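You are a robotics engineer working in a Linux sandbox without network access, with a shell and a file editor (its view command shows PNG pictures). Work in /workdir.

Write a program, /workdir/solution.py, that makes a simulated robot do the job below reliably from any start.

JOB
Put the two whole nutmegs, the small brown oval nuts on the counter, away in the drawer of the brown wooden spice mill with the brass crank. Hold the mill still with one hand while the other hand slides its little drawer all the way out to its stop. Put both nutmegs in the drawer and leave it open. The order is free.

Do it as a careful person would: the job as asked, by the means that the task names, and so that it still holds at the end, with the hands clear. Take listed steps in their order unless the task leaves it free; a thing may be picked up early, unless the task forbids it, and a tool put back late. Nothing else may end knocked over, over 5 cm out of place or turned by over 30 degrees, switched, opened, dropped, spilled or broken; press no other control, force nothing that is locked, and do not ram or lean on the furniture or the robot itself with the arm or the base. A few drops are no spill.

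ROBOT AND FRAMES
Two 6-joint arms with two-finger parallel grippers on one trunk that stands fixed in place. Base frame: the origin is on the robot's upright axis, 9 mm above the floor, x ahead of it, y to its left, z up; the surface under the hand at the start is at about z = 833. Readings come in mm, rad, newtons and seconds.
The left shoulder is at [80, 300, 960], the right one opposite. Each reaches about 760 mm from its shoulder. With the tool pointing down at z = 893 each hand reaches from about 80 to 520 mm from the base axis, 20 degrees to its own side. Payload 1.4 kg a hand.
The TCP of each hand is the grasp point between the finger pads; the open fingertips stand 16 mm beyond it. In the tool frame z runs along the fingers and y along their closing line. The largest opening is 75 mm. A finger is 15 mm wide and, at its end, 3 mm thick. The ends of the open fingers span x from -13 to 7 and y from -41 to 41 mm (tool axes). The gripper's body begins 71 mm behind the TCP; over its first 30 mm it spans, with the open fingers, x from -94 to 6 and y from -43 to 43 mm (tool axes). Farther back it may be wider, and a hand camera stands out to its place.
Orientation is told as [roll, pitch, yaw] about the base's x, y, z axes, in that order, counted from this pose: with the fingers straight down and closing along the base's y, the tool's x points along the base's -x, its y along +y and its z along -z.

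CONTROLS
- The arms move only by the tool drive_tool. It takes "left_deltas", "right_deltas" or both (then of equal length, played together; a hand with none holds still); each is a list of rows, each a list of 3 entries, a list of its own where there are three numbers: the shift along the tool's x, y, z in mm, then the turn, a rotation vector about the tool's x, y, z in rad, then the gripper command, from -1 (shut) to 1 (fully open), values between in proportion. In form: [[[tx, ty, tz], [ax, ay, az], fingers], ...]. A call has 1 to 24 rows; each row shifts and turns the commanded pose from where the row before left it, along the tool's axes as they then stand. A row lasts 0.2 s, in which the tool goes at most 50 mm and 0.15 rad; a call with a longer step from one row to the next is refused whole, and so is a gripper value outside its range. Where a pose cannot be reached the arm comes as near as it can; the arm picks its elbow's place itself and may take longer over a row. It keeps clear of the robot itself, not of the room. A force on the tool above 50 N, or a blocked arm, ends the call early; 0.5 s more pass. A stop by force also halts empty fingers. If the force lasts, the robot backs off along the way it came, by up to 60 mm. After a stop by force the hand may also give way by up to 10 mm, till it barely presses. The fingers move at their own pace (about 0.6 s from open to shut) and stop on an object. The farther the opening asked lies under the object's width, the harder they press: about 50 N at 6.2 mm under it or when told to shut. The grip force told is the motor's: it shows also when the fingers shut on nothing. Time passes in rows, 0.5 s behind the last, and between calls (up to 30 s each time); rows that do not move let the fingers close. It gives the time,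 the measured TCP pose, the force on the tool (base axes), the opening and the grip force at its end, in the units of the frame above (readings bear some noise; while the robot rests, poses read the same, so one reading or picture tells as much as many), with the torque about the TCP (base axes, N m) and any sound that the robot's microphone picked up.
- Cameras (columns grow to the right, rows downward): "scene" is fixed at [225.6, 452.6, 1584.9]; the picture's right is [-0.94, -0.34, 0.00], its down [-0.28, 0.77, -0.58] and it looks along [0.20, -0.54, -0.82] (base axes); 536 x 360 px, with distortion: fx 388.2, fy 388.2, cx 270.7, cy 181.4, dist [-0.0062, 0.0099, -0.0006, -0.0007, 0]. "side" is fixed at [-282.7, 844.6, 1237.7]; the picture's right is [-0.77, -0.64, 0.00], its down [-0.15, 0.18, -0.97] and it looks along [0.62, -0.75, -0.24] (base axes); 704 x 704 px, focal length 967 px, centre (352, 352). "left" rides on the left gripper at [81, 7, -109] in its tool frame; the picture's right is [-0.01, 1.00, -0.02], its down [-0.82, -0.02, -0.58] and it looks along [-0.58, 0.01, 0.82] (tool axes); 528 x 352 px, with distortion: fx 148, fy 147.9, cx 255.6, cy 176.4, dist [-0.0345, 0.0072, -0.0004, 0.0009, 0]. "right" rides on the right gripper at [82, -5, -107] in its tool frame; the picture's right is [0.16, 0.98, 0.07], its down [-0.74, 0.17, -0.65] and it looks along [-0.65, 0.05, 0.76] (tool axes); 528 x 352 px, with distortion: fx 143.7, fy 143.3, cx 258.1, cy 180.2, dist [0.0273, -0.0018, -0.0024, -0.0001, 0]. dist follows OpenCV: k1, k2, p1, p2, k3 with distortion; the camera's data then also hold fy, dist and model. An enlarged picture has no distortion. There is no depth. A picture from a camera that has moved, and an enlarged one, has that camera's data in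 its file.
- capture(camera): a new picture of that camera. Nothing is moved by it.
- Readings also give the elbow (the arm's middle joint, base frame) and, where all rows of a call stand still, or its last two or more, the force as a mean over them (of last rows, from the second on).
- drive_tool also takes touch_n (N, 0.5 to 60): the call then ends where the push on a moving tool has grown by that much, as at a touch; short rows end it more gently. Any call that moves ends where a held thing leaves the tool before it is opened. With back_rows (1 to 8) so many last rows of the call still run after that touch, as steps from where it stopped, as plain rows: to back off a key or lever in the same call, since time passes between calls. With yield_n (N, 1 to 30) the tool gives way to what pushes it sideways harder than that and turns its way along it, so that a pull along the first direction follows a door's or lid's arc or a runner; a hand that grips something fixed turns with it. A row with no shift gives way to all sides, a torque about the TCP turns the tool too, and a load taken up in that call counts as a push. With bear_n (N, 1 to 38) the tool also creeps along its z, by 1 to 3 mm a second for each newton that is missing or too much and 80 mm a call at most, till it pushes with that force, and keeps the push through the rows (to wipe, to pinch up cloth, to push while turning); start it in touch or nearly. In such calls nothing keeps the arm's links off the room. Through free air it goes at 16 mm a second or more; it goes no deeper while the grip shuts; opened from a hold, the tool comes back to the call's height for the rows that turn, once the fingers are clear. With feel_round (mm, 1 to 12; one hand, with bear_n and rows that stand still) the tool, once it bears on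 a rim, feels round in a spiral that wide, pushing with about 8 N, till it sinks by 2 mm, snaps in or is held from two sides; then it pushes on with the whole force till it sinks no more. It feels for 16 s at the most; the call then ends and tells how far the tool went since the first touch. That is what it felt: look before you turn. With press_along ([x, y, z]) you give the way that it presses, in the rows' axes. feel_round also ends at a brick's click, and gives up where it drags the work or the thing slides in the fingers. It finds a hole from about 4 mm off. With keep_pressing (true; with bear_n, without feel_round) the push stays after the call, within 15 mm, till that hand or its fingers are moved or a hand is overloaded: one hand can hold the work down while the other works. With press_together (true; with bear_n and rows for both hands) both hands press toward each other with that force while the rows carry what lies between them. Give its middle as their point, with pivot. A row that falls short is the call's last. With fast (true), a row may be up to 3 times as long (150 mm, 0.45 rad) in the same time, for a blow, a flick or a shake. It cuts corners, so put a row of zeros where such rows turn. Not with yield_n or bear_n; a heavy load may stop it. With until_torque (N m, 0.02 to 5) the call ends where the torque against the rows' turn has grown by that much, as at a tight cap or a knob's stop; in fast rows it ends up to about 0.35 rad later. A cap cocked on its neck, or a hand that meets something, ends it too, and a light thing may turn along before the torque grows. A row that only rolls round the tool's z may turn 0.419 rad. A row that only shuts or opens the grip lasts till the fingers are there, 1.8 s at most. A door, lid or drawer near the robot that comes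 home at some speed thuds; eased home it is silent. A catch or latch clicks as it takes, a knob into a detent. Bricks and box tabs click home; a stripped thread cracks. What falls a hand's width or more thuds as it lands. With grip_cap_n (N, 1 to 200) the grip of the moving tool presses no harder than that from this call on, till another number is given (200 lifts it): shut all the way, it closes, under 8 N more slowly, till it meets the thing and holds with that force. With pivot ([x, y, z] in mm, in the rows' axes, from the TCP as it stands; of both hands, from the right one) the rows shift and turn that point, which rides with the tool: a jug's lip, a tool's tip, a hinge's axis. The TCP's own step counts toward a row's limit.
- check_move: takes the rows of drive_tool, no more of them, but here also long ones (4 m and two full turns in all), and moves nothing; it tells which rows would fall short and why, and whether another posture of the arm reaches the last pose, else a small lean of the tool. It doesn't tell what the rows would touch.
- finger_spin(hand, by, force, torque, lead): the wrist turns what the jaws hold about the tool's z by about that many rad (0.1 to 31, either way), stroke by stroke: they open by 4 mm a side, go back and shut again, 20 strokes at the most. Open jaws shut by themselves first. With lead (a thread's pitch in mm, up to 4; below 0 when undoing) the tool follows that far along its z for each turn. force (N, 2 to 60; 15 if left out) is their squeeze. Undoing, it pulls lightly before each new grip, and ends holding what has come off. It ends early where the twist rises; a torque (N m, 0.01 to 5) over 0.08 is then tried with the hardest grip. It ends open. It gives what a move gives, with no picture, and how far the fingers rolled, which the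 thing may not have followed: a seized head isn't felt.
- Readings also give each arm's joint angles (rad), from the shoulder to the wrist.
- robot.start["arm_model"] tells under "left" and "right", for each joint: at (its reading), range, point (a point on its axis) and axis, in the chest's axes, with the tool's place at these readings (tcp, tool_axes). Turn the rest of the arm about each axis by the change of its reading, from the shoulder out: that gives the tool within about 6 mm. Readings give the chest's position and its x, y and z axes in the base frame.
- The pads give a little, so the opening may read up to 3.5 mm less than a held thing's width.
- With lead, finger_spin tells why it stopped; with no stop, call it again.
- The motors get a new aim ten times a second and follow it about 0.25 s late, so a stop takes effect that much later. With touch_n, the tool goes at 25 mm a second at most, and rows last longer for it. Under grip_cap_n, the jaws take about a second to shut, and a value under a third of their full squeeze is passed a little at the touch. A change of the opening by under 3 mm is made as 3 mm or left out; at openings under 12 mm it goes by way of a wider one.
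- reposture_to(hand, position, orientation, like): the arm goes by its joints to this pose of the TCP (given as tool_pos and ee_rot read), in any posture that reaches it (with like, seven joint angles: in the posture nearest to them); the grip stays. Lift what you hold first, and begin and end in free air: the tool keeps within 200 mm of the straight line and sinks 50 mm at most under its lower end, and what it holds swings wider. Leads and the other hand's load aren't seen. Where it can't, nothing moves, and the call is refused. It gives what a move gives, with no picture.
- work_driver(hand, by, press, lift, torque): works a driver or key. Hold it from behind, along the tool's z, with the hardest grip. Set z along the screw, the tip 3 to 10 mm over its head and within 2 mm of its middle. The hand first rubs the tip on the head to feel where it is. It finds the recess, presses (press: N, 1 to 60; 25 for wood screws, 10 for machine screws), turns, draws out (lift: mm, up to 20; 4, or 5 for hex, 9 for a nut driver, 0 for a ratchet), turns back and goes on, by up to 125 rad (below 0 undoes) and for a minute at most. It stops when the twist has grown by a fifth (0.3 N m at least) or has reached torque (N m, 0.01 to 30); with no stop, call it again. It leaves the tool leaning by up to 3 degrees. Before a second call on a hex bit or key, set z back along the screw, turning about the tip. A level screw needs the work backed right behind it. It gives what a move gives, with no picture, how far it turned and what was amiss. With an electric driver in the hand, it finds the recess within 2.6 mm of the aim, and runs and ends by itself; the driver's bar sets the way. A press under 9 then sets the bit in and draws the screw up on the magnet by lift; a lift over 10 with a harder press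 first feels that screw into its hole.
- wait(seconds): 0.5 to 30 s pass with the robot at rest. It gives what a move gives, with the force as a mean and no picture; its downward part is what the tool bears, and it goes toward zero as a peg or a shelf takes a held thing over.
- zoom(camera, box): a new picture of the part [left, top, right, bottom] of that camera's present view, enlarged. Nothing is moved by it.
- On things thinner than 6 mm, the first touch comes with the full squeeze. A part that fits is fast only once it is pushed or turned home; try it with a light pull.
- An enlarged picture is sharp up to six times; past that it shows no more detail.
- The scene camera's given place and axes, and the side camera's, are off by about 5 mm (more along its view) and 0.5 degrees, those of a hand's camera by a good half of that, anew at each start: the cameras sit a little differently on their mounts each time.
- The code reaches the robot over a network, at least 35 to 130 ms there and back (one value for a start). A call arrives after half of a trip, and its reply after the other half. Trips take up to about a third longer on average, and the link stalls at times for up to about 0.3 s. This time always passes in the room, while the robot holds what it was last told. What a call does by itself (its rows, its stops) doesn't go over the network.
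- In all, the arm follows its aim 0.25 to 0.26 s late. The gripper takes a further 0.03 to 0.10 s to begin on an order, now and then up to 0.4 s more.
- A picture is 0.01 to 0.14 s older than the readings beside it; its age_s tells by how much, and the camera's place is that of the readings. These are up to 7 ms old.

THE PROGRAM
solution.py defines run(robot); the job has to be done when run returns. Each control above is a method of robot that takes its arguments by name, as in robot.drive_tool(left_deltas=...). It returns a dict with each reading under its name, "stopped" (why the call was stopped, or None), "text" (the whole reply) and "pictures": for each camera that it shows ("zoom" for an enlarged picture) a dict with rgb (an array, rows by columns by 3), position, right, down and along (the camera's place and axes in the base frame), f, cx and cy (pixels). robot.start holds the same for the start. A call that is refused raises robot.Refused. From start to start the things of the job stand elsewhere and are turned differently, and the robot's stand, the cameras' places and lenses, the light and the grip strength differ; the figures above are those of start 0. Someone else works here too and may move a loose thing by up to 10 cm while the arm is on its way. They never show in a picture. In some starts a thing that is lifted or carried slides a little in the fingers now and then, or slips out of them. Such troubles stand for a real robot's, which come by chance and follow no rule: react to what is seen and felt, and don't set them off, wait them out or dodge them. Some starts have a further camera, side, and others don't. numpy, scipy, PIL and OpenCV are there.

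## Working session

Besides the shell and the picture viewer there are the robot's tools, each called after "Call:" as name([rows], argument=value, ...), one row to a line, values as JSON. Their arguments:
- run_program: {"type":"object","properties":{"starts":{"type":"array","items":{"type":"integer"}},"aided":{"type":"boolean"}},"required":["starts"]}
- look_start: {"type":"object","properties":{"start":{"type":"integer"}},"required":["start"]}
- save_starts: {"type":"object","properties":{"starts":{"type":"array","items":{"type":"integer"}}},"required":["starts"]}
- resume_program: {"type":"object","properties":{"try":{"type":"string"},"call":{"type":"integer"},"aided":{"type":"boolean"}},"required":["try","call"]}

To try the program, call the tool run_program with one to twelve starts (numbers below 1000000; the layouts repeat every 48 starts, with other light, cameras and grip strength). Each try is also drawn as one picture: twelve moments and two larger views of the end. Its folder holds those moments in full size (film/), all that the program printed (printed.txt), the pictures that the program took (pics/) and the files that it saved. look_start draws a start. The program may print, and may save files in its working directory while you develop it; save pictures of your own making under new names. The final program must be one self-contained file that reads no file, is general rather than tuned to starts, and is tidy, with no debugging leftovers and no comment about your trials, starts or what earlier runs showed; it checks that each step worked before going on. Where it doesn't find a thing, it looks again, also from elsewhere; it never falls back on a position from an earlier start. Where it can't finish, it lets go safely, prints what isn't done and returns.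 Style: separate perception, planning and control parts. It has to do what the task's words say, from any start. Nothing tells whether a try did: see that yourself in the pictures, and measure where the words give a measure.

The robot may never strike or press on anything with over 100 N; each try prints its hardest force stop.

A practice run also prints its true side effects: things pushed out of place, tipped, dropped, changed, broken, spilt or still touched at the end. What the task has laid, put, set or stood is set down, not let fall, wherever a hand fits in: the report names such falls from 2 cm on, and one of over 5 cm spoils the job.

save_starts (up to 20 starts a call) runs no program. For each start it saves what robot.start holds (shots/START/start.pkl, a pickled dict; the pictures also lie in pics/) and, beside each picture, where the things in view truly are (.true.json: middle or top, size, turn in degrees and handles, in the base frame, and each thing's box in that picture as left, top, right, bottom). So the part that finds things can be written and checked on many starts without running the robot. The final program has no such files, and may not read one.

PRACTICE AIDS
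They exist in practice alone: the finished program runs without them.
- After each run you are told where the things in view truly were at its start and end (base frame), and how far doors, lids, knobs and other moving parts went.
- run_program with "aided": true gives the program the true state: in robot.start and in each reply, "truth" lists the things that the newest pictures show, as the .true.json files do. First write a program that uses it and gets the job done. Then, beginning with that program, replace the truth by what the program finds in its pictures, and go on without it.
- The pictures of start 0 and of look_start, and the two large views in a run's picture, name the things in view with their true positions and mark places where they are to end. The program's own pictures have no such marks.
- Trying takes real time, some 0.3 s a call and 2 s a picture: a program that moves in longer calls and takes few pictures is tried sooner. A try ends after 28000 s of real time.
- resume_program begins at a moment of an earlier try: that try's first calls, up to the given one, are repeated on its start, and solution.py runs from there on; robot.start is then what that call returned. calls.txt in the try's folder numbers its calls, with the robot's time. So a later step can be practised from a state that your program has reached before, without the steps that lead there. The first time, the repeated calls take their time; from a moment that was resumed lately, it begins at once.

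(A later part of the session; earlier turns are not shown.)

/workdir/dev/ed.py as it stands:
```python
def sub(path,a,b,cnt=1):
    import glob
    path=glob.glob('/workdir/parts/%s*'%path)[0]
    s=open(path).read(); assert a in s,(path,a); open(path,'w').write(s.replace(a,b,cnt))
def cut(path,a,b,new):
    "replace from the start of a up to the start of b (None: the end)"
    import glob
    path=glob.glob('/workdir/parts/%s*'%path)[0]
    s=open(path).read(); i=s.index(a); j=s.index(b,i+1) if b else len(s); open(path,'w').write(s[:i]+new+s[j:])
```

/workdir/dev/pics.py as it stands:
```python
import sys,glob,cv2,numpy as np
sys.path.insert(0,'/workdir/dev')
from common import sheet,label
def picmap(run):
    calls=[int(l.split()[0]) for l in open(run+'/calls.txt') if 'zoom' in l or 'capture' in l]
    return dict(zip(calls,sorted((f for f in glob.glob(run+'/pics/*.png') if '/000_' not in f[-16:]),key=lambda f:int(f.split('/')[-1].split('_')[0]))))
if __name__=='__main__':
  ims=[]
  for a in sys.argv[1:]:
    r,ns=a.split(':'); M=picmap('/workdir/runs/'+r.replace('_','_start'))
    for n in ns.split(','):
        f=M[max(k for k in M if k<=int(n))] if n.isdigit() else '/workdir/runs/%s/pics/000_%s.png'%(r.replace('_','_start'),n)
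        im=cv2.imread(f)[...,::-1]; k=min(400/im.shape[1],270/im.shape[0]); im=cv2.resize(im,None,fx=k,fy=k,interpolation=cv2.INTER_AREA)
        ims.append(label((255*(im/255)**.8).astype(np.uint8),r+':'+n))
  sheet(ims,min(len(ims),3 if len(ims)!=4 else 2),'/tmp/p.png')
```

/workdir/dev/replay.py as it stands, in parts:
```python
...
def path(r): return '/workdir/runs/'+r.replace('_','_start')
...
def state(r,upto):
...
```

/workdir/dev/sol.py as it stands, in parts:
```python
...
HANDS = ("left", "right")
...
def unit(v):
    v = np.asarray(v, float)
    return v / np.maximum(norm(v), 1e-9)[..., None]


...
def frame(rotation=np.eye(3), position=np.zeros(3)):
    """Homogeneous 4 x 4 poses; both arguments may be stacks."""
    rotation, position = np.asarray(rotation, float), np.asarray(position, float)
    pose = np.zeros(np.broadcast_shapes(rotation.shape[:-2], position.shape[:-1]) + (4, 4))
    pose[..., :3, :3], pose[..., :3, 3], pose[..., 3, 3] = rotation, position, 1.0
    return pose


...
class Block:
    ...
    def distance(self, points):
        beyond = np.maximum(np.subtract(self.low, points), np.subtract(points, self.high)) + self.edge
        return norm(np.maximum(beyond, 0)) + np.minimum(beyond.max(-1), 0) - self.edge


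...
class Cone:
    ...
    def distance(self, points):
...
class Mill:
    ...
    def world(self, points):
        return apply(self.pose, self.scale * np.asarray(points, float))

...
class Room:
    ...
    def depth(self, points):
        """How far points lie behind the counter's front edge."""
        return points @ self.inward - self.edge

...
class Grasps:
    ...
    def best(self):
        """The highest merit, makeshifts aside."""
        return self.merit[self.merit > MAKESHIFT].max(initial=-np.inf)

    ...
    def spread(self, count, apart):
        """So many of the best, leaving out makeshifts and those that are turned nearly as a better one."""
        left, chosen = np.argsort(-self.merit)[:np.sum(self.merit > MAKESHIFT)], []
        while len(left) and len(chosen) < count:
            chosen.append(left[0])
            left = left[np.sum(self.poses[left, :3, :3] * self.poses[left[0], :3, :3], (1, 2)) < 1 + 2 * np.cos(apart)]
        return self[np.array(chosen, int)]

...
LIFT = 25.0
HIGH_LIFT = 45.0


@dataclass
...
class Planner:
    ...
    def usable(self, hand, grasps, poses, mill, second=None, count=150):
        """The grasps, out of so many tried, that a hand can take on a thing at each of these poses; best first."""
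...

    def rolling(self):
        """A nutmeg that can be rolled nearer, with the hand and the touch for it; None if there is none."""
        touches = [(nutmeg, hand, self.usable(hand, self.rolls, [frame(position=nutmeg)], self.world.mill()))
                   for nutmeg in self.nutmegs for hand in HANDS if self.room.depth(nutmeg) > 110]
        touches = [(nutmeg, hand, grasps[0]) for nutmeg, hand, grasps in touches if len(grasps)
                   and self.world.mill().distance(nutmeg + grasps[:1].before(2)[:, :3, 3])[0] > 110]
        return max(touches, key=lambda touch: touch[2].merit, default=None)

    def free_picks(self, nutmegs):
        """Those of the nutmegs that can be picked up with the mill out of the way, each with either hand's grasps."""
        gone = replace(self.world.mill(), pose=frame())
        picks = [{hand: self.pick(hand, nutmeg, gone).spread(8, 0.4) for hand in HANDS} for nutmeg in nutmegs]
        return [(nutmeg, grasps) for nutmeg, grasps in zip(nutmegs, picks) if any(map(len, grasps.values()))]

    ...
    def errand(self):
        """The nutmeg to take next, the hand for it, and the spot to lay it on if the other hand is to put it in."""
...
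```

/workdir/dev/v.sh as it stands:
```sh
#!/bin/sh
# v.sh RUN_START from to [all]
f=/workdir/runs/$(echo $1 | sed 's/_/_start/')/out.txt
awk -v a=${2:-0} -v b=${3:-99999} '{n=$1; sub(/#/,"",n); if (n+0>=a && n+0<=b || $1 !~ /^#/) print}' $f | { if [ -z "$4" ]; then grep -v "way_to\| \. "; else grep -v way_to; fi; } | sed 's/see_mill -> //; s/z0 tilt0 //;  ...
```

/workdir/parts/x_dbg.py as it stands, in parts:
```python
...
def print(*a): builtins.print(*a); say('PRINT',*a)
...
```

```bash
cd /workdir && cat parts/p9b_job.py
```

```text
MILL_WEIGHT = 9.0
HOLDING_DOWN = 10.0
FOOTING = 3.0
HARDEST_PULL = 36.0
NEARLY_OUT = TRAVEL - 7.0
NUTMEGS = 2
TRIES = 7
THOROUGH = 600


class Job:
    """Does the next thing that is missing, checks it, and after a setback lets go, looks again and goes on."""

    def __init__(self, robot):
        self.rig = Rig(robot)
        self.world, self.planner = self.rig.world, self.rig.planner
        self.look = Lookout(self.rig)
        self.home = self.aim = self.grip = None
        self.exits, self.trail = {}, []
        self.mill_hand = self.nutmeg_hand = None
        self.slide, self.stop, self.answered = 0.0, TRAVEL, 0.0
        self.drags, self.stowed = [], []
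        self.openings, self.inspected = 0, False

    # Reaching for things and leaving them

    def approach(self, hand, grasp, locate, look):
        """Bring a hand close to a grasp on a thing, looking at it again and again, and return the grasp's pose."""
        self.aim, self.inspected = locate() @ grasp.poses, False
        self.rig.travel(hand, self.planner.solve(hand, locate() @ grasp.before()), hand == self.nutmeg_hand)
        for share in (1.0, 0.5, 0.0):
            if not look(hand) and share > 0:
                raise Failure(f"the {hand} hand does not see what it reaches for")
            if gap(locate() @ grasp.poses, self.aim)[0] > 25:
                raise Failure(f"what the {hand} hand reaches for is no longer where it was")
            self.exits[hand] = locate() @ grasp.before()
            if share > 0 and self.rig.move(hand, locate() @ grasp.before(share), within=1.0 + 3 * share ** 2) > 15:
                raise Failure(f"the {hand} hand was held up on its approach")
        return locate() @ grasp.poses

    def arrive(self, hand, pose):
        miss = self.rig.move(hand, pose, 7.0, tries=2)
        if miss > 6:
            raise Failure(f"the {hand} hand stays {miss:.0f} mm short of its aim")

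    def let_go(self, hand, opening):
        """Open a hand without pushing, and back it off the way it came."""
        for stages in range(int(self.answered / 4) + 1, 0, -1):
            self.rig.relax(hand, 1 / stages)
            if self.answered:
                self.answer_pull(hand)
        self.rig.fingers(hand, opening)
        self.back_off(hand)
        self.answer_pull(hand)

    def back_off(self, hand):
        if hand in self.exits:
            self.rig.move(hand, self.exits.pop(hand), within=6.0, tries=1)

    # The mill

    def mill_grips(self):
        """The grips on the mill to choose from: the one that a hand has, or all that each hand can take."""
        if self.mill_hand:
            pose = inverse(self.world.mill().pose) @ self.world.tool(self.mill_hand)
            return {self.mill_hand: replace(self.grip, poses=pose, merit=np.zeros(()))[None]}
        return self.planner.grips()

    def holds_mill(self):
        return 2 < self.world.width[self.mill_hand] < 12

    def take_mill(self, haul):
        """Grip the mill by its hopper, unless it is held already, and carry it as planned."""
        hand = haul.hand
        if not self.mill_hand:
            self.rig.opening[hand] = haul.grip.width
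            self.arrive(hand, self.approach(hand, haul.grip, lambda: self.world.mill().pose, self.look.mill))
            self.home = place_of(self.world.mill().pose) if self.home is None else self.home
            self.mill_hand, self.grip = hand, haul.grip
            self.rig.fingers(hand, 0.0, grip_cap_n=200)
            self.world.jolted(2.5)
            if not self.holds_mill():
                raise Failure("the hopper's wall is not between the fingers")
            self.look.mill(hand)
        if len(haul.places) > 1:
            self.carry_mill(haul.places)

    def place_mill(self, pose, within):
        """Move the carried mill straight to a pose."""
        hand = self.mill_hand
        miss = self.rig.move(hand, pose @ inverse(self.world.mill().pose) @ self.world.tool(hand), 6.0, within)
        if not self.holds_mill():
            raise Failure("the mill slipped out of the fingers")
        return miss

    def lift_mill(self, lift):
        hand, mill = self.mill_hand, self.world.mill()
        if not self.world.carrier:
            if self.rig.load[hand].any():
                self.rig.relax(hand)
            self.world.lifted(hand)
            self.trail = []
            self.rig.push(hand, MILL_WEIGHT * mill.scale ** 3 * UP, mill.world([0, 0, 60]))
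        for _ in range(2):
            self.place_mill(self.planner.pose_at(place_of(mill.pose), lift), 5.0)
            self.world.jolted(3.5)
            self.look.mill(hand, *self.look.fixed)

    def carry_mill(self, places):
        """Lift the mill, take it through these places, and set it down if the counter is under the last."""
        hand, line = self.mill_hand, fill_in(places, PLACE_LEVERS, 5.0)
        lift = LIFT if self.planner.borne(line).all() else HIGH_LIFT
        self.lift_mill(lift)
        for stretch in np.array_split(line, len(line) // 14 + 1):
            poses = self.planner.pose_at(stretch, lift)
            self.trail += list(stretch)
            self.rig.trace(hand, poses @ inverse(self.world.mill().pose) @ self.world.tool(hand), 10.0)
            if self.place_mill(poses[-1], 6.0) > 30:
                raise Failure("the mill was held up on its way")
        self.look.mill(hand, *self.look.fixed)
        if self.planner.borne(places[-1]):
            self.set_mill_down(places[-1])

    def set_mill_down(self, place):
        for lift in (10.0, 0.0):
            self.place_mill(self.planner.pose_at(place, lift), 3.0)
        for share in (0.5, 1.0, 1.0):
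            self.rig.relax(self.mill_hand, share)
        self.world.landed(5.0)
        self.look.mill(self.mill_hand, *self.look.fixed)

    def release_mill(self):
        hand, self.mill_hand = self.mill_hand, None
        self.exits[hand] = shifted(self.world.tool(hand), self.world.mill().pose[:3, :3] @ self.grip.backs)
        self.let_go(hand, self.grip.width)
        self.world.jolted(3.0)
        self.look.mill(hand)
        self.look.rest(hand)

    def park_mill(self, nutmegs=()):
        """Bring the mill to where these nutmegs can be put in, or home if there are none, and let go of it."""
        home = place_of(self.world.mill().pose) if self.home is None else self.home
        haul = self.planner.parking(self.mill_grips(), home, nutmegs)
        if haul is None:
            if not self.world.carrier:
                raise Failure("no way was found to set the mill down where it is wanted")
            way = np.array([place_of(self.world.mill().pose)] * 2 + self.trail[::-1])
            way[:, 2] = np.unwrap(way[:, 2])
            haul = Haul(self.mill_hand, self.grip, list(way))
        self.take_mill(haul)
        self.release_mill()

    def leave_mill(self):
        """Let go of the mill; if it was carried off, set it down where it is needed next."""
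        if self.world.carrier or not self.mill_at_home():
            self.park_mill(self.planner.nutmegs if self.drawer_open() else ())
        else:
            self.release_mill()

    def mill_at_home(self):
        away = offset(place_of(self.world.mill().pose), self.home) if self.home is not None else np.zeros(3)
        return norm(away[:2]) < 40 and abs(away[2]) < np.radians(22)

    # The drawer

    def drawer_pose(self):
        mill = self.world.mill()
        return mill.pose @ frame(position=[mill.slide * mill.scale, 0, 0])

    def drawer_open(self):
        """Whether the drawer is at its stop; between the two nutmegs a little less will do."""
        return self.slide > self.stop - (5.0 if len(self.stowed) == 1 else 1.8)

    def answer_pull(self, hand):
        """Let the holding hand push against the pull of this one, so that the mill stays where it is."""
        outward = self.world.mill().pose[:3, 0]
        borne = 0.0 if self.world.carrier else FOOTING
        pull = max(self.rig.force(hand) @ outward - borne, 0.0) if hand in self.exits else 0.0
        if abs(pull - self.answered) > 1.2 or pull == 0 < self.answered:
            self.rig.push(other(hand), (self.answered - pull) * outward, self.world.mill().world(KNOB))
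            self.answered = pull

    def pull_to_stop(self, hand, back):
        """Pull the held knob till it bears clearly more than it took to slide; the more, the less it is seen to be out."""
        world, rig = self.world, self.rig
        posture = world.mill().pose[:3, :3].T @ world.tool(hand)[:3, :3]
        gained = 0.0
        for _ in range(24):
            mill, before = world.mill(), world.tool(hand) - world.tool(other(hand))
            axes, give = mill.pose[:3, :3], rig.give(hand, mill.pose[:3, 0])
            if not 14 < world.width[hand] / mill.scale < 25:
                raise Failure("the drawer's knob is not between the fingers")
            wanted = max(0.9 * (TRAVEL - mill.slide) * mill.scale, 1.2 * give)
            step = np.clip(min(wanted, 3.5 * give + 2 * gained), 5.0, 28.0)
            rig.glide(hand, frame(axes @ posture, world.tool(hand)[:3, 3] + step * axes[:, 0]), 6.0)
            pull = rig.force(hand) @ axes[:, 0]
            askew = rig.force(hand) - pull * axes[:, 0]
            if norm(askew) > 3.5:
                rig.push(hand, -0.6 * askew, world.tool(hand)[:3, 3])
            self.answer_pull(hand)
            self.exits[hand] = shifted(world.tool(hand), axes @ back)
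            gained = (world.tool(hand) - world.tool(other(hand)) - before)[:3, 3] @ axes[:, 0]
            world.reset("works", [min(mill.slide + gained / mill.scale, TRAVEL), mill.crank], [2.0, 0.06])
            world.jolted(1.0 + step / 14)
            self.look.drawer(hand, *self.look.fixed)
            short = max(TRAVEL - 2.5 - world.mill().slide, 0.0)
            if gained > 8 and short > 0:
                self.drags.append(pull)
            elif pull > min(1.2 * np.median(self.drags or [3.0]) + 2.0 + short, HARDEST_PULL):
                return

    def pull_drawer(self, hand):
        """Hold the mill down, take the knob with this hand, pull the drawer out and let go of it."""
        world, rig = self.world, self.rig
        pulls = self.planner.pull(hand, world.mill(), world.balls(other(hand)), THOROUGH)
        if not len(pulls):
            raise Failure("the drawer's knob cannot be reached")
        if not world.carrier and not rig.load[self.mill_hand].any():
            rig.push(self.mill_hand, -HOLDING_DOWN * UP, world.tool(self.mill_hand)[:3, 3])
            world.jolted(2.0)
        rig.opening[hand] = pulls.width
        self.arrive(hand, self.approach(hand, pulls[0], self.drawer_pose, self.look.mill))
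        rig.fingers(hand, 0.0, grip_cap_n=200)
        self.pull_to_stop(hand, pulls.backs[0])
        self.let_go(hand, pulls.width)
        world.jolted(2.0)
        self.look.mill(hand)
        self.look.rest(hand)
        self.slide = self.look.drawer()
        self.stop = max(self.slide, NEARLY_OUT + 3.5)

    def open_drawer(self):
        self.openings += 1
        haul, only_turns = self.planner.opening(self.mill_grips(), self.openings % 2 and not self.mill_hand)
        errand = self.planner.clearing() if len(haul.places) == 1 and not self.mill_hand else None
        if errand:
            self.move_nutmeg(*errand)
            return
        self.take_mill(haul)
        if only_turns:
            self.release_mill()
            return
        puller = other(haul.hand)
        if not len(self.planner.pull(puller, self.world.mill(), self.world.balls(haul.hand), THOROUGH)):
            self.take_mill(self.planner.opening(self.mill_grips(), False)[0])
        self.pull_drawer(puller)
        if not self.drawer_open():
            raise Failure("the drawer is not out to its stop")

    # The nutmegs

    def nutmeg_pose(self):
        return frame(position=self.world.nutmeg())

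    def holds_nutmeg(self, hand):
        return 11 < self.world.width[hand] / self.world.mill().scale < 26

    def pick_nutmeg(self, hand, nutmeg):
        """Come down round a nutmeg till the fingertips feel the counter, centre them on it, and lift it."""
        world, rig = self.world, self.rig
        self.look.aim_at(nutmeg)
        grasps = self.planner.pick(hand, world.nutmeg(), count=THOROUGH)
        if not len(grasps):
            raise Failure("the nutmeg cannot be reached")
        rig.opening[hand] = grasps.width
        if rig.touch_down(hand, self.approach(hand, grasps[0], self.nutmeg_pose, self.look.nutmeg)):
            rig.relax(hand, 0.6)
            world.feel_counter(hand)
        self.look.nutmeg(hand)
        miss = (self.nutmeg_pose() @ grasps.poses[0] - world.tool(hand))[:3, 3]
        target = shifted(world.tool(hand), [*miss[:2], max(miss[2], 0.0)])
        if gap(world.tool(hand), target)[0] > 3:
            rig.relax(hand)
            rig.move(hand, shifted(target, 5 * UP), within=2.0)
            rig.move(hand, shifted(target, -UP), within=2.0, tries=1)
        lower_finger_rise = (grasps.width / 2 - NUTMEG * world.mill().scale) * abs(target[2, 1])
        if lower_finger_rise > 1.5:
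            rig.glide(hand, shifted(world.tool(hand), -(lower_finger_rise + 2) * UP), 6.0)
        rig.fingers(hand, 0.0, grip_cap_n=20)
        self.back_off(hand)
        if not self.holds_nutmeg(hand):
            raise Failure("the nutmeg is not between the fingers")
        self.nutmeg_hand = hand
        self.planner.nutmegs.pop()

    def roll_nutmeg(self, nutmeg, hand, touch):
        """Lay a finger lightly on a nutmeg that lies too far off to be gripped, and draw it nearer."""
        world, rig = self.world, self.rig
        self.look.aim_at(nutmeg)
        rig.opening[hand] = touch.width
        rig.touch_down(hand, self.approach(hand, touch, self.nutmeg_pose, self.look.nutmeg))
        along = unit(world.tool(hand)[:3, 2] * [1, 1, 0])
        overlap = (apply(world.tool(hand), FINGERTIP * UP) - world.nutmeg()) @ along
        rig.glide(hand, shifted(world.tool(hand), -2 * overlap * along - 3 * UP), 5.0)
        self.exits[hand] = shifted(world.tool(hand), 40 * UP)
        self.let_go(hand, touch.width)
        self.look.rest(hand)
        self.look.survey(NUTMEGS - len(self.stowed))

    def bring_nutmeg(self, grasps, locate, look):
        """Lower the held nutmeg, without force, to the best of these grasps."""
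        hand = self.nutmeg_hand

        def still_held():
            if not self.holds_nutmeg(hand):
                raise Failure("the nutmeg slipped out of the fingers")
            return True

        if not len(grasps):
            raise Failure("there is no way to set the nutmeg down")
        pose = self.approach(hand, grasps[0], locate, lambda _: still_held() and look(hand))
        self.rig.glide(hand, pose, 6.0)
        still_held()

    def release_nutmeg(self):
        hand, self.nutmeg_hand = self.nutmeg_hand, None
        self.let_go(hand, max(self.world.width[hand], 19 * self.world.mill().scale) + 9)

    def lay_nutmeg(self, spot=None):
        """Lay the held nutmeg on a spot of the counter, or on a free one near by."""
        hand = self.nutmeg_hand
        if spot is None:
            below = np.append(self.world.tool(hand)[:2, 3], self.world.nutmeg()[2])
            spot = self.planner.handover(below, [hand])[1]
        self.bring_nutmeg(self.planner.pick(hand, spot), lambda: frame(position=spot + 3 * UP), lambda _: True)
        if not self.rig.touch_down(hand, self.world.tool(hand)):
            raise Failure("no counter is felt under the nutmeg")
        self.planner.nutmegs.append(np.append(apply(self.world.tool(hand), IN_HAND)[:2], spot[2]))
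        self.release_nutmeg()
        self.look.rest(hand)

    def put_nutmeg_in(self):
        hand = self.nutmeg_hand
        drops = self.planner.drop(hand, self.world.mill(), self.stowed, THOROUGH)
        self.bring_nutmeg(drops, lambda: self.world.mill().pose, self.look.mill)
        mill, place = self.world.mill(), apply(self.world.tool(hand), IN_HAND)
        out, aside, height = mill.local(place)
        if not (58 < out < mill.slide + 38 and abs(aside) < 26 and height < 60):
            raise Failure("the nutmeg is not over the drawer")
        self.stowed.append(mill.scale * mill.local(place))
        self.release_nutmeg()
        self.look.rest(hand)
        self.slide = self.look.drawer()

    def move_nutmeg(self, nutmeg, hand, spot):
        """Take a nutmeg to a spot on the counter, or to the drawer if there is none."""
        self.pick_nutmeg(hand, nutmeg)
        if spot is None:
            self.put_nutmeg_in()
        else:
            self.lay_nutmeg(spot)

    def free_hand(self):
        """Put the held nutmeg into the drawer if that can be done, else back on the counter."""
        if self.drawer_open() and len(self.planner.drop(self.nutmeg_hand, self.world.mill())):
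            self.put_nutmeg_in()
        else:
            self.lay_nutmeg()

    def stow_nutmeg(self):
        """Put a nutmeg into the drawer, or bring it and the drawer within one hand's reach."""
        if not self.planner.nutmegs:
            raise Failure("no further nutmeg is to be seen")
        errand = self.planner.errand()
        if errand is None and self.planner.free_picks(self.planner.nutmegs):
            self.park_mill(self.planner.nutmegs)
            errand = self.planner.errand()
        rolling = None if errand else self.planner.rolling()
        if errand:
            self.move_nutmeg(*errand)
        elif rolling:
            self.roll_nutmeg(*rolling)
        else:
            self.planner.caution = max(self.planner.caution - 3.0, -7.0)
            raise Failure("no hand can take a nutmeg to the drawer")

    # The whole

    def explore(self):
        self.look.find_mill()
        self.look.survey(NUTMEGS)
        self.slide = self.look.drawer()
        self.planner.prepare()

    def inspect(self):
        """With the hands drawn in, see that the drawer is still out and that no nutmeg has landed beside it."""
        self.look.rest(*HANDS)
        self.look.refind_mill()
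        self.slide = self.look.drawer()
        self.planner.nutmegs = self.look.strays()[:len(self.stowed)]
        del self.stowed[len(self.stowed) - len(self.planner.nutmegs):]
        self.inspected = True

    def job_steps(self):
        """The aims in their order: whether each is reached, the step towards it, and what is wrong till then."""
        return [(self.planner.rims is not None, self.explore, "the mill and the nutmegs were not found"),
                (not self.nutmeg_hand, self.free_hand, "a nutmeg is still in a hand"),
                (self.drawer_open(), self.open_drawer, "the drawer is not out to its stop"),
                (not self.mill_hand, self.leave_mill, "the mill is still in a hand"),
                (len(self.stowed) == NUTMEGS, self.stow_nutmeg, f"only {len(self.stowed)} of the nutmegs went in"),
                (self.mill_at_home(), self.park_mill, "the mill is not back in its place"),
                (self.inspected, self.inspect, "the result was not checked")]

    def closing_steps(self):
        """The aims of leaving all things safe, whether or not the job is done."""
        return [(not self.nutmeg_hand, self.lay_nutmeg, ""), (not self.mill_hand, self.leave_mill, ""),
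                (self.mill_at_home(), self.park_mill, "")]

    def recover(self, keep_mill):
        """After a setback: see what the hands still hold, draw the free ones in, and look at everything again."""
        world = self.world
        self.rig.settle()
        self.planner.failed += [] if self.aim is None else [self.aim]
        self.aim = None
        if self.nutmeg_hand and not self.holds_nutmeg(self.nutmeg_hand):
            self.nutmeg_hand = None
        if world.carrier and not self.holds_mill():
            world.landed(20.0)
        for hand in set(self.exits) - {self.mill_hand}:
            opening = max(world.width[hand] + 10, self.rig.opening[hand])
            self.let_go(hand, 0.0 if hand == self.nutmeg_hand else min(opening, FULL_OPENING))
        found = self.look.refind_mill()
        self.look.rest(*(hand for hand in HANDS if hand not in (self.mill_hand, self.nutmeg_hand)))
        if self.mill_hand and not world.carrier and not (keep_mill and self.holds_mill()):
            self.release_mill()
        if not found and not self.look.refind_mill() and not self.mill_hand:
            self.look.rest(*HANDS)
            raise Failure("the spice mill is not to be seen")
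        self.slide = self.look.drawer()
        if not self.mill_hand and not self.nutmeg_hand:
            self.look.survey(NUTMEGS - len(self.stowed))

    def pursue(self, steps):
        """Take the first step whose aim is not reached, till there is none or one has gone wrong too often."""
        setbacks, unsettled = Counter(), False
        for _ in range(40):
            step = next((step for reached, step, _ in steps() if not reached), None)
            try:
                if unsettled:
                    self.recover(setbacks[step] % 2 == 1)
                    unsettled = False
                elif step is None or setbacks[step] >= TRIES:
                    return
                else:
                    step()
            except Failure as failure:
                print(f"Setback: {failure}.")
                setbacks[step] += 1
                unsettled = self.planner.rims is not None and setbacks[step] <= TRIES + 1


def run(robot):
    job = Job(robot)
    job.pursue(job.job_steps)
    job.pursue(job.closing_steps)
    for reached, _, complaint in job.job_steps():
        if not reached:
            print(f"Not done: {complaint}.")
```

```bash
cd /workdir && cat parts/p6_path.py; cat mk.sh; wc parts/*
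```

```text
# ----------------------------------------------------------------------------------------------
# Planning
# ----------------------------------------------------------------------------------------------

JOINT_LEVERS = np.array([500.0, 500.0, 400.0, 250.0, 200.0, 125.0])
PLACE_LEVERS = np.array([1.0, 1.0, 150.0])
# Grasps below this merit eat into the safety margins: no plan counts on them, but they serve if a plan turns out tight.
MAKESHIFT = -15.0


def fill_in(path, levers, step):
    """Points along a path's legs, at most a step (mm, at the levers) apart."""
    legs = [np.linspace(a, b, int(norm((b - a) * levers) / step) + 2)[1:] for a, b in zip(path, path[1:])]
    return np.concatenate([[path[0]]] + legs)


def find_path(start, goal, levers, clearances, margin, growth, rounds):
    """Waypoints from start to goal that keep a margin in each clearance; from a tight end it grows at a given rate."""
    at_start, at_goal = clearances(np.array([start, goal])).T[..., None] - 2.0
    random = np.random.default_rng(0)

    def free(line):
        from_start, to_goal = norm((line - start) * levers), norm((line - goal) * levers)
        needed = np.minimum(at_start + growth * from_start, at_goal + growth * to_goal)
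        return np.all(clearances(line) >= np.minimum(needed, margin), 0)

    def grow(tree, target):
        branch = min(tree, key=lambda nodes: norm((nodes[-1] - target) * levers))
        line = fill_in([branch[-1], target], levers, 12.0)
        count = np.cumprod(free(line)).sum()
        if count == len(line) or count > 3:
            tree.append(branch + [line[count - 1 if count == len(line) else count - 2]])
        return count == len(line)

    trees = [[start]], [[goal]]
    for attempt in range(rounds):
        near, far = trees[attempt % 2], trees[1 - attempt % 2]
        if grow(far, near[-1][-1]):
            break
        spread = min(50 + 4 * attempt, 220) / levers
        grow(far, start + random.random() * (goal - start) + spread * random.normal(size=len(start)))
    else:
        return None
    path = trees[0][-1] + trees[1][-1][-2::-1]
    for _ in range(30 if len(path) > 2 else 0):
        i, j = np.sort(random.choice(len(path) - 1, 2, replace=False))
        a, b = (path[k] + random.random() * (path[k + 1] - path[k]) for k in (i, j))
        if free(fill_in([a, b], levers, 12.0)).all():
            path = path[:i + 1] + [a, b] + path[j + 1:]
    return path


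@dataclass
class Grasps:
    """Tool poses in the axes of a thing, the ways back to where their approaches begin, their merits, and the opening."""
    poses: np.ndarray
    backs: np.ndarray
    merit: np.ndarray
    width: float

    def __getitem__(self, which):
        return Grasps(self.poses[which], self.backs[which], self.merit[which], self.width)

    def __len__(self):
        return len(self.merit)

    def best(self):
        """The highest merit, makeshifts aside."""
        return self.merit[self.merit > MAKESHIFT].max(initial=-np.inf)

    def before(self, share=1.0):
        return shifted(self.poses, share * self.backs)

    def rated(self, gain, usable):
        """The usable ones with their merit raised, best first."""
        better = replace(self, merit=self.merit + gain)[usable]
        return better[np.argsort(-better.merit)]

    def spread(self, count, apart):
        """So many of the best, leaving out makeshifts and those that are turned nearly as a better one."""
        left, chosen = np.argsort(-self.merit)[:np.sum(self.merit > MAKESHIFT)], []
        while len(left) and len(chosen) < count:
            chosen.append(left[0])
            left = left[np.sum(self.poses[left, :3, :3] * self.poses[left[0], :3, :3], (1, 2)) < 1 + 2 * np.cos(apart)]
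        return self[np.array(chosen, int)]

    def clear_of(self, mill, body, touching=(), laden=False):
        """Those whose approach keeps hand and nutmeg off mill and counter; the fingers may touch the parts named."""
        centres, radii = body.hand(self.width)
        fingers = 2 * len(FINGER)
        radii = radii + np.where(np.arange(len(radii)) < fingers, 1.5 + 0.05 * np.maximum(-centres[:, 2], 0), 5.0)
        if laden:
            centres, radii = np.vstack([centres, IN_HAND]), np.append(radii, 13.5 * mill.scale)
        room = np.full(len(self), np.inf)
        for some in np.array_split(np.arange(len(self)), len(self) // 2000 + 1):
            room[some[(apply(self.poses[some], centres)[..., 2] - radii).min(1) <= 0]] = 0.0
            for share in (0.0, 0.3, 0.65, 1.0):
                some = some[room[some] > 0]
                points = apply(self[some].before(share), centres)
                spare = np.hstack([mill.distance(points[:, :fingers], touching), mill.distance(points[:, fingers:])])
                room[some] = np.minimum(room[some], (spare - radii).min(1))
        return self.rated(ramp(room, 0, 6) - 1, room > 0)


def slanted(slopes, bearings, rolls):
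    """Tool poses at the origin that point down by these angles (degrees), along these bearings, with these rolls."""
    slope, toward, roll = np.radians(grid(slopes, bearings, rolls))
    along = np.cos(slope)[:, None] * heading(toward) - np.sin(slope)[:, None] * UP
    return tool_frame(np.zeros(3), along, heading(toward + np.pi / 2)) @ frame(turn(roll[:, None] * UP))


def rim_grasps(scale, body):
    """Pinching the hopper's wall, one finger inside; at the back, the mill's weight works against the pull."""
    around, lean, side = grid(np.radians(np.arange(0, 360, 6.0)), np.radians(np.arange(-60, 61, 10.0)), [1, -1])
    outward = heading(around)
    down = -np.cos(HOPPER_SLOPE) * UP - np.sin(HOPPER_SLOPE) * outward
    normal = np.cos(HOPPER_SLOPE) * outward - np.sin(HOPPER_SLOPE) * UP
    tangent = np.cross(UP, outward)
    poses = tool_frame(np.zeros(3), np.cos(lean)[:, None] * down + np.sin(lean)[:, None] * tangent, side[:, None] * normal)
    pad = apply(poses, fill_in(np.array(PAD), 1.0, 2.0))
    depth, aside = np.sum(pad * down[:, None], -1), np.sum(pad * tangent[:, None], -1)
    sink = 21.0 * scale - depth.max(1)
    aside[depth + sink[:, None] < 0] = np.nan
    low, high = np.nanmin(aside, 1), np.nanmax(aside, 1)
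    hopper = MILL["hopper"]
    rim = scale * (hopper.radii[1] * outward + (hopper.foot[2] + hopper.length) * UP)
    middle = (low + high) / 2 + 4.5 * np.sin(lean)
    poses = shifted(poses, rim - 3.0 * normal + sink[:, None] * down - middle[:, None] * tangent)
    merit = -0.4 * lean ** 2 - 0.2 * (1 + outward[:, 0])
    grasps = Grasps(poses, -55.0 * down, merit, 26.0)[high - low < 46 * scale]
    return grasps.clear_of(Mill(frame(), scale), body, ("hopper",))


def knob_grasps(scale, body):
    """Pinching the drawer's knob across its rim."""
    poses = slanted(np.arange(15, 91, 6.0), np.arange(60, 301, 8.0), np.arange(0, 360, 6.0))
    poses = poses[np.abs(poses[:, 0, 1]) < 0.12]
    poses = shifted(poses @ frame(position=[2, 0, -6]), scale * KNOB)
    closing = poses[:, :3, 1]
    backs = [0.5, 0, 0.6] - 0.5 * poses[:, :3, 2]
    backs = 45 * unit(backs - closing * np.sum(backs * closing, -1, keepdims=True))
    grasps = Grasps(poses, backs, -2 * np.abs(closing[:, 0]) - 0.4 * closing[:, 2] ** 2, 20 * scale + 16)
    return grasps.clear_of(Mill(frame(), scale), body, ("knob",))


def pick_grasps(scale, body):
    """Pinching a nutmeg whose middle is at the origin, as deep between the pads as the counter allows."""
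    slopes = np.concatenate([np.arange(22.5, 50, 2.5), np.arange(50, 91, 8.0)])
    flattest = slanted(np.arange(23, 30, 1.0), np.arange(1, 360, 4.0), np.outer([-1, 1], np.arange(36, 55, 3.0)).ravel())
    poses = np.concatenate([slanted(slopes, np.arange(0, 360, 10.0), np.arange(0, 360, 10.0)), flattest])
    radius, rise = NUTMEG * scale, np.abs(poses[:, 2, :3])
    inside = (radius - (radius + 3) * rise[:, 1]) / (rise[:, 0] + rise[:, 2])
    corner = np.where(poses[:, 2, :1] < 0, PAD[3], PAD[2])
    held = corner + np.clip(IN_HAND - corner, -inside[:, None], inside[:, None])
    poses = poses @ frame(position=-held)
    centres, radii = body.hand(2 * radius)
    spare = (apply(poses, centres[radii > 3])[..., 2] + radius - radii[radii > 3]).min(1)
    merit = 1.5 * ramp(inside, 1.0, 6) + 0.5 * ramp(spare, 2, 12) - 2.0 - rise[:, 1] - 0.4 * (1 - rise[:, 2])
    backs = 60 * unit(UP - 0.5 * poses[:, :3, 2])
    merit -= 0.4 * ramp(unit((poses @ body.camera)[:, :3, 3] + backs)[:, 2], 0.75, 0.35)
    return Grasps(poses, backs, merit, 20 * scale + 22)[(inside > 1.0) & (spare > 2)]


def roll_grasps(scale, body):
    """Laying the back of the lower finger on a nutmeg whose middle is at the origin, the farther over it the better."""
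    poses, width = slanted(np.arange(8, 27, 2.0), np.arange(0, 360, 4.0), [-90, 90]), 50.0
    overlap, below = grid(np.arange(8.0, 27, 3), -np.sign(poses[:, 2, 1]))
    touching = np.stack([-0.15 * overlap, below * (width / 2 + 2.5 + 0.17 * overlap), FINGERTIP - overlap], -1)
    poses = shifted(np.tile(poses, (len(overlap) // len(poses), 1, 1)) @ frame(position=-touching), NUTMEG * scale * UP)
    centres, radii = body.hand(width)
    spare = (apply(poses, centres)[..., 2] + NUTMEG * scale - radii).min(1)
    return Grasps(poses, 22 * UP - 40 * poses[:, :3, 2], overlap / 10, width)[spare > 10]


def drop_grasps(scale, body):
    """Holding a nutmeg low in the open drawer, on either side of its middle."""
    poses = slanted(np.arange(24, 91, 8.0), np.arange(60, 301, 12.0), np.arange(0, 360, 20.0)) @ frame(position=-IN_HAND)
    out, aside, fall = grid([78.0, 90.0], [-12.0, 0.0, 12.0], [14.0, 20.0, 30.0])
    spots = scale * np.stack([out, aside, np.full_like(out, DRAWER_FLOOR + NUTMEG)], -1) + fall[:, None] * UP
    merit = np.repeat(-0.4 * (fall > 15) - 2.0 * (fall > 25) - 0.5 * (aside == 0), len(poses))
    poses = shifted(poses, spots[:, None]).reshape(-1, 4, 4)
    grasps = Grasps(poses, 58 * scale * unit(UP - 0.3 * poses[:, :3, 2]), merit, 20 * scale + 9)
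    return grasps.clear_of(Mill(frame(), scale, TRAVEL), body, laden=True)
#!/bin/sh
cd /workdir; cat parts/p*.py > solution.py; [ "$1" = final ] || cat parts/x_dbg.py >> solution.py; python -m py_compile solution.py
    22     30    947 parts/e1.py
    52    104   2429 parts/e2.py
    75    186   4395 parts/e3.py
    60    146   3938 parts/e4.py
    26     83   1177 parts/e5.py
    23     68   1269 parts/e6.py
    31     92   2285 parts/e7.py
   121    454   3708 parts/p0_head.py
    85    594   4549 parts/p1_kin.py
   172   1084   8035 parts/p2_shapes.py
   254   1728  14451 parts/p3_view.py
   300   1575  13953 parts/p4_world.py
   199   1482  11886 parts/p5_room.py
   185   1321  10026 parts/p6_path.py
   428   2948  25631 parts/p7_plan.py
   189   1068  10235 parts/p8_rig.py
   171   1001   9257 parts/p9a_look.py
   460   2172  21672 parts/p9b_job.py
    57    156   2795 parts/x_ctl0.py
    81    356   5035 parts/x_dbg.py
  2991  16648 157673 total
```

```bash
cd /workdir && python dev/ev.py 023_307; python dev/ev.py 023_253; cat dev/ed.py; cat dev/replay.py
```

```text
023_307 L19: survey11 take41(mill@48 2mm +2°) LIFT50(crank -5) BACK53 rel60 survey69 take85 LIFT94 down114 pull125(drawer 73) LIFT166 down185 rel195 pick200 set214(fall 12) BACK230 survey239 ROLL251 survey267 pick279 set294(fall 1) pick307(LID@308 6mm -3°, HONEY JAR@308 6mm -3°) set325(fall 17) | #52 Setback: stopped in row 7 (right hand): the held thing left the tool; the commanded pose is now the measured one. #229 Setback: no hand can take a nutmeg to the drawer. #351 END t 431.7 cpu 63
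023_253 L13: survey11 take37 LIFT47 down66 LIFT78 down98 pull109 BACK121 pull134(drawer 60, mill@219 3mm -1°) BACK269 rel274 survey283 take295(mill@306 1mm +2°) pull308(drawer 14) LIFT352 down373 rel383 pick388 set404(fall 18) pick420 set435(fall 21) take451 LIFT461 down482 rel490 | #120 Setback: the left hand stays 7 mm short of its aim. #268 Setback: the drawer is not out to its stop. #506 END t 591.1 cpu 83
def sub(path,a,b,cnt=1):
    import glob
    path=glob.glob('/workdir/parts/%s*'%path)[0]
    s=open(path).read(); assert a in s,(path,a); open(path,'w').write(s.replace(a,b,cnt))
def cut(path,a,b,new):
    "replace from the start of a up to the start of b (None: the end)"
    import glob
    path=glob.glob('/workdir/parts/%s*'%path)[0]
    s=open(path).read(); i=s.index(a); j=s.index(b,i+1) if b else len(s); open(path,'w').write(s[:i]+new+s[j:])
import os; os.environ['OPENBLAS_NUM_THREADS']='1'
from common import *
from pics import picmap
import types,sys
class Stop(BaseException): pass
class Replay:
    replayed=True
    class Refused(Exception): pass
    def __init__(s,run,upto=None):
        s.log=pickle.load(open(run+'/log.pkl','rb')); s.start=s.log[0][2]; s.k=0; s.pics=picmap(run); s.upto=upto or len(s.log)-1
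    def __getattr__(s,name):
        def call(**kw):
            if s.k>=s.upto: raise Stop('end')
            if name=='reposture_to' and s.log[s.k+1][0]!=name: raise s.Refused('x')
            s.k+=1; n,k,R=s.log[s.k]
            if n!=name or k.get('camera')!=kw.get('camera'): raise Stop('diverged at %d'%s.k)
            if s.k in s.pics: R={**R,'pictures':{c:{**p,'rgb':cv2.imread(s.pics[s.k])[...,::-1].copy()} for c,p in R['pictures'].items()}}
            return R
        return call
def path(r): return '/workdir/runs/'+r.replace('_','_start')
def replay(r,upto=None,own=True,patch=None):
    "re-run a try offline (own: with the program it was made with) up to a call; gives the module and the job"
    os.chdir('/tmp'); S=types.ModuleType('sol'); sys.modules['sol']=S
    exec(compile(open((path(r) if own else '/workdir')+'/solution.py').read(),'solution.py','exec'),S.__dict__)
    jobs=[]; init=S.Job.__init__
    def i2(s,robot): jobs.append(s); init(s,robot)
    S.Job.__init__=i2
    if patch: patch(S)
    try: S.run(Replay(path(r),upto))
    except Stop as e:
        if str(e)!='end': print(e)
    return S,jobs[0]
def state(r,upto):
    "the job of a try at a call, with the present code's classes"
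    f='/tmp/st_%s_%d.pkl'%(r,upto)
    if not os.path.exists(f):
        keep=sys.modules.get('sol'); S,job=replay(r,upto); job.rig.robot=None; pickle.dump(job,open(f,'wb')); del sys.modules['sol']
        if keep: sys.modules['sol']=keep
    import lib
    return pickle.load(open(f,'rb'))
```

```bash
cd /workdir && cat parts/p0_head.py; python dev/ev.py 020 | grep L39; ls runs | grep 020; cat dev/lib.py
```

```text
"""Put two nutmegs into the drawer of a spice mill, with one hand holding the mill."""
import copy
from collections import Counter
from dataclasses import dataclass, replace
from functools import partial
from itertools import islice

import cv2
import numpy as np
from scipy import ndimage
from scipy.spatial.distance import cdist
from scipy.spatial.transform import Rotation

HANDS = ("left", "right")
UP = np.array([0.0, 0.0, 1.0])


class Failure(Exception):
    """A step could not be done."""


# ----------------------------------------------------------------------------------------------
# Geometry
# ----------------------------------------------------------------------------------------------

def other(hand):
    return "right" if hand == "left" else "left"


def norm(v):
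    return np.linalg.norm(v, axis=-1)


def unit(v):
    v = np.asarray(v, float)
    return v / np.maximum(norm(v), 1e-9)[..., None]


def wrap(angle):
    return (angle + np.pi) % (2 * np.pi) - np.pi


def ramp(value, low, high):
    """0 at low, 1 at high, straight between them."""
    return np.clip((value - low) / (high - low), 0.0, 1.0)


def grid(*axes):
    """All combinations of the values, one flat array for each axis."""
    return [values.ravel() for values in np.meshgrid(*axes, indexing="ij")]


def bearing(v):
    """The angle of vectors from the x axis, seen from above."""
    return np.arctan2(v[..., 1], v[..., 0])


def heading(angle):
    """Level unit vectors at these angles from the x axis."""
    return np.stack([np.cos(angle), np.sin(angle), np.zeros_like(angle, dtype=float)], -1)


def turn(vector):
    """Rotation matrices of rotation vectors."""
    vector = np.array(vector, float)
    return Rotation.from_rotvec(vector.reshape(-1, 3)).as_matrix().reshape(vector.shape[:-1] + (3, 3))


def turn_vector(matrix):
    return Rotation.from_matrix(matrix).as_rotvec()


def frame(rotation=np.eye(3), position=np.zeros(3)):
    """Homogeneous 4 x 4 poses; both arguments may be stacks."""
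    rotation, position = np.asarray(rotation, float), np.asarray(position, float)
    pose = np.zeros(np.broadcast_shapes(rotation.shape[:-2], position.shape[:-1]) + (4, 4))
    pose[..., :3, :3], pose[..., :3, 3], pose[..., 3, 3] = rotation, position, 1.0
    return pose


def nudge(step):
    """The pose of a shift followed by a rotation vector, six numbers in all."""
    return frame(turn(step[3:6]), step[:3])


def inverse(pose):
    back = np.swapaxes(pose[..., :3, :3], -1, -2)
    return frame(back, -np.einsum("...ij,...j->...i", back, pose[..., :3, 3]))


def apply(pose, points):
    """Points given in a pose's own axes, told in the outer frame."""
    points = np.asarray(points, float)
    if points.ndim == 1:
        return pose[..., :3, :3] @ points + pose[..., :3, 3]
    return points @ np.swapaxes(pose[..., :3, :3], -1, -2) + pose[..., None, :3, 3]


def shifted(pose, shift):
    return frame(pose[..., :3, :3], pose[..., :3, 3] + shift)


def tool_frame(position, along, closing):
    """Tool poses with the fingers along one direction that close, as nearly as can be, along another."""
    z = unit(along)
    x = unit(np.cross(closing, z))
    x, z = np.broadcast_arrays(x, z)
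    return frame(np.stack([x, np.cross(z, x), z], -1), position)


def between(a, b, shares):
    """Poses on the straight way from a to b."""
    shares = np.asarray(shares, float)[..., None]
    twist = turn_vector(a[:3, :3].T @ b[:3, :3])
    return frame(a[:3, :3] @ turn(shares * twist), a[:3, 3] + shares * (b[:3, 3] - a[:3, 3]))


def gap(a, b):
    """Distance (mm) and angle (rad) between two poses."""
    return norm(a[:3, 3] - b[:3, 3]), norm(turn_vector(a[:3, :3].T @ b[:3, :3]))

020_183 L39: survey7 take33 pull47(drawer 75) rel113 pick118 set135(fall 27) ROLL153 survey168 ROLL180 survey198 pick210 set225(fall 22) | #251 END t 342.5 cpu 58
020_start147
020_start155
020_start164
020_start172
020_start181
020_start183
020_start184
020_start187
020_start191
020_start211
020_start221
020_start225
from common import *
import sys, time
np.set_printoptions(precision=2,suppress=True,linewidth=170)
_src=''.join(open(f).read() for f in sorted(glob.glob('/workdir/parts/p*.py')))
if open('/workdir/dev/sol.py').read()!=_src: open('/workdir/dev/sol.py','w').write(_src)
from sol import *
import sol
def tmill(s):
    T=truth(load(s)[1]); return Mill(frame(turn(UP*T['ang']),[*T['c'],T['z']]),(T['size'][0]/120+T['size'][2]/142.2)/2)
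def draw(v,mill,pose=None,k=1):
    pose=v.pose if pose is None else pose
    im=cv2.resize((255*(v.rgb/255)**.7*(0.7+0.3*v.clear[...,None]*np.array([1,1,0])+np.array([0,0,.3]))).astype(np.uint8),None,fx=k,fy=k,interpolation=cv2.INTER_CUBIC)
    o=mill_outline(mill,pose[:3,3]); px=v.project(o.on(mill),pose)
    for p,ou in zip(px,o.outer):
        if abs(p).max()<5000: cv2.circle(im,tuple((((p+.5)*k-.5)*16).astype(int)),14,(0,255,0) if ou else (0,255,255),-1,16,4)
    return im
def rd(d,h): return frame(Rotation.from_euler("xyz", d[h + "_ee_rot"]).as_matrix()*[-1,1,-1], d[h + "_tool_pos"])
def mkworld(d):
    B={h:Body(Arm(d['arm_model'][h],np.array(d['chest position'])),inverse(rd(d,h))@View(h,d['pictures'][h]).pose) for h in HANDS}
    w=World(B)
    for h in HANDS: w.moved(h,B[h].arm.solve(rd(d,h)),d[h+'_width'])
    return w
```

```bash
cd /workdir && cp -r parts old/parts_023 && cat > /tmp/e.py <<'EOF'
import sys; sys.path.insert(0,'/workdir/dev')
from ed import *
cut('p7','    def rolling(self):','    def free_picks','''    def rolling(self):
        """A nutmeg that can be rolled nearer, with the hand and the touch for it; None if there is none."""
        mill, touches = self.world.mill(), []
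        for nutmeg, hand in product(self.nutmegs, HANDS):
            grasps = self.usable(hand, self.rolls, [frame(position=nutmeg)], mill).spread(12, 0.05)
            for k, end in enumerate(nutmeg - STROKE * unit(grasps.poses[:, :3, 2] * [1, 1, 0])):
                merit = self.usable(hand, grasps[k:k + 1], frame(position=[nutmeg, end]), mill).best()
                if np.isfinite(merit) and self.room.depth(nutmeg) > 110 and mill.distance(end[None])[0] > 110:
                    touches.append((merit, nutmeg, hand, grasps[k]))
        return max(touches, key=lambda touch: touch[0])[1:] if touches else None

''')
sub('p7','HIGH_LIFT = 45.0\n','HIGH_LIFT = 45.0\nSTROKE = 60.0\n')
sub('p0','import islice','import islice, product')
EOF
python /tmp/e.py; cat > dev/t_roll.py <<'EOF'
from lib import *
from replay import state
for a in sys.argv[1:]:
    r,n=a.split(':'); job=state(r,int(n)); P=job.planner
    print(a,'nutmegs',P.nutmegs,'caution',P.caution)
    for c in (P.caution,5,2,-1):
        P.caution=c
        x=P.rolling(); e=P.errand()
        print(c,'roll',None if x is None else (x[0],x[1],x[2].merit),'errand',e)
EOF
cd dev && python t_roll.py 020_183:152 020_183:179 023_307:250 2>&1 | grep -v '^#\|^ ' | tail -30
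```

```text
020_183:152 nutmegs [array([816. , 235.7, 991.8])] caution 8.0
8.0 roll (array([816. , 235.7, 991.8]), 'left', np.float64(-0.05296560887381907)) errand None
5 roll (array([816. , 235.7, 991.8]), 'left', np.float64(-0.05296560887381907)) errand None
2 roll (array([816. , 235.7, 991.8]), 'left', np.float64(-0.027062851217940387)) errand None
-1 roll (array([816. , 235.7, 991.8]), 'left', np.float64(0.0020056302273722126)) errand None
020_183:179 nutmegs [array([788.9, 236.5, 995.1])] caution 8.0
8.0 roll (array([788.9, 236.5, 995.1]), 'left', np.float64(2.2284792556220174)) errand None
5 roll (array([788.9, 236.5, 995.1]), 'left', np.float64(2.230606747842635)) errand None
2 roll (array([788.9, 236.5, 995.1]), 'left', np.float64(2.230606747842635)) errand None
-1 roll (array([788.9, 236.5, 995.1]), 'left', np.float64(2.230606747842635)) errand None
Setback: stopped in row 7 (right hand): the held thing left the tool; the commanded pose is now the measured one.
Setback: no hand can take a nutmeg to the drawer.
023_307:250 nutmegs [array([708.1,  10. , 973.8])] caution 5.0
5.0 roll None errand None
5 roll None errand None
2 roll None errand None
-1 roll None errand None
```

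```bash
cd /workdir && ls runs/023_start307 | head -20; dev/v.sh 023_307 226 312 | cut -c1-220 | head -70
```

```text
calls.txt
film
film.png
log.pkl
out.txt
pics
printed.txt
solution.py
#229 scene 240/0.92 slide 64.9 [13.9 1.4 -1.7] drawer 74/74 crank -5/360 
#229 right 31/0.94 slide 64.9 [13.9 1.4 -1.7] drawer 74/74 crank -5/360 
#229 left 100/0.95 slide 64.8 [13.9 1.4 -1.7] drawer 74/74 crank -5/360 
#229 side 279/0.92 slide 64.8 [13.9 1.6 -1.6] drawer 74/74 crank -5/360 
#229 see_drawer -> 64.8 
#229 put_nutmeg_in -> spot [78.5 -10.8 12.7] 
#229 errand -> None 
#229 PRINT Setback: no hand can take a nutmeg to the drawer.
#229 recover 
 #231 scene 234/0.89 slide 64.8 [13.9 1.7 -1.6] drawer 74/74 crank -5/360 
 #232 side 277/0.92 slide 64.8 [13.9 1.7 -1.6] drawer 74/74 crank -5/360 
 #233 left 101/0.95 slide 64.8 [13.9 1.8 -1.5] drawer 74/74 crank -5/360 
 #234 right 29/0.91 slide 64.8 [13.9 1.8 -1.5] drawer 74/74 crank -5/360 
 #238 scene 236/0.90 slide 64.8 [13.8 1.8 -1.5] drawer 74/74 crank -5/360 
 #238 right 31/0.97 slide 64.8 [13.8 1.8 -1.5] drawer 74/74 crank -5/360 
 #238 left 100/0.94 slide 64.8 [13.8 1.8 -1.4] drawer 74/74 crank -5/360 
 #238 side 279/0.92 slide 64.7 [13.8 1.9 -1.4] drawer 74/74 crank -5/360 
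 #238 see_drawer -> 64.7 
 #238 survey (1,)
 #239 scene 232/0.89 slide 64.7 [13.8 1.9 -1.4] drawer 74/74 crank -5/360 
 #241 side 278/0.92 slide 64.7 [13.8 1.9 -1.4] drawer 74/74 crank -5/360 
 #243 left 101/0.95 slide 64.7 [13.8 1.9 -1.4] drawer 74/74 crank -5/360 
 #245 right 32/1.00 slide 64.7 [13.8 1.9 -1.4] drawer 74/74 crank -5/360 
 #246 chart -> [[14.0, 1.0, -0.0]] 
 #248 left 167/0.93 slide 64.7 [13.7 2 -1.3] drawer 74/74 crank -5/360 
 #249 chart -> [[14.0, 1.0, -0.0]] 
#250 errand -> None 
#250 roll_nutmeg ['left']
 #251 nutmeg -> True [14 1 -0.1] 
 #251 approach left merit -36.5 z[0.9 0.1 -0.4] y[-0.4 -0 -0.9]
 #253 nutmeg -> True [14.7 0.7 -0.2] 
 #254 1.9 mm 0.1 
 #255 nutmeg -> True [14.9 0.7 -0.2] 
 #257 1.2 mm 0.5 
 #258 nutmeg -> True [15 1.1 -0.1] 
 #265 2.4 mm 0.2 
 #265 answer_pull -> 0.0 
 #266 survey (1,)
 #267 scene 235/0.90 slide 64.7 [13.9 1.6 -1.4] drawer 74/74 crank -5/360 
 #269 side 279/0.92 slide 64.7 [13.9 1.6 -1.4] drawer 74/74 crank -5/360 
 #271 left 94/0.98 slide 64.7 [13.9 1.7 -1.4] drawer 74/74 crank -5/360 
 #273 right 31/0.97 slide 64.7 [13.9 1.7 -1.4] drawer 74/74 crank -5/360 
 #274 chart -> [[12.0, -1.0, 1.0]] 
 #276 left 300/0.93 slide 64.7 [13.8 1.7 -1.1] drawer 74/74 crank -5/360 
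 #277 chart -> [[12.0, -1.0, 1.0]] 
#278 errand -> (array([682.6, 1.4, 974.1]), 'left', array([540 , 90 , 974.1])) 
#278 pick_nutmeg ['left']
 #279 nutmeg -> True [10.9 -1.5 1] 
 #279 approach left merit -3.6 z[0.7 -0.4 -0.5] y[0.6 0.6 0.4]
 #281 nutmeg -> True [12 0.2 0.3] 
 #282 2.6 mm 0.4 
 #283 nutmeg -> True [12.5 0.8 0.2] 
 #285 1.7 mm 0.2 
 #286 nutmeg -> True [12.9 1 0.1] 
 #289 feel_counter believed 1.7 over
 #290 nutmeg -> True [12.9 1.4 -0.1] 
 #293 2.3 mm 0.2 
#293 pick_nutmeg -> w 22.2 
#293 bring_nutmeg 
 #293 approach left merit -0.3 z[0.6 -0.2 -0.8] y[0.3 0.9 0]
 #295 1.8 mm 0.3 
 #299 0.4 mm 0.1 
#305 1.5 mm 0.3 
#305 answer_pull -> 0.0 
#306 errand -> (array([541 , 88.3, 974.1]), 'right', None) 
#306 pick_nutmeg ['right']
 #307 nutmeg -> True [11.9 -1 0.6] 
 #307 approach right merit -0.8 z[0.6 0.5 -0.6] y[-0.5 0.8 0.1]
 #309 nutmeg -> True [12 -1.4 0.6] 
 #311 3.7 mm 0.8 
```

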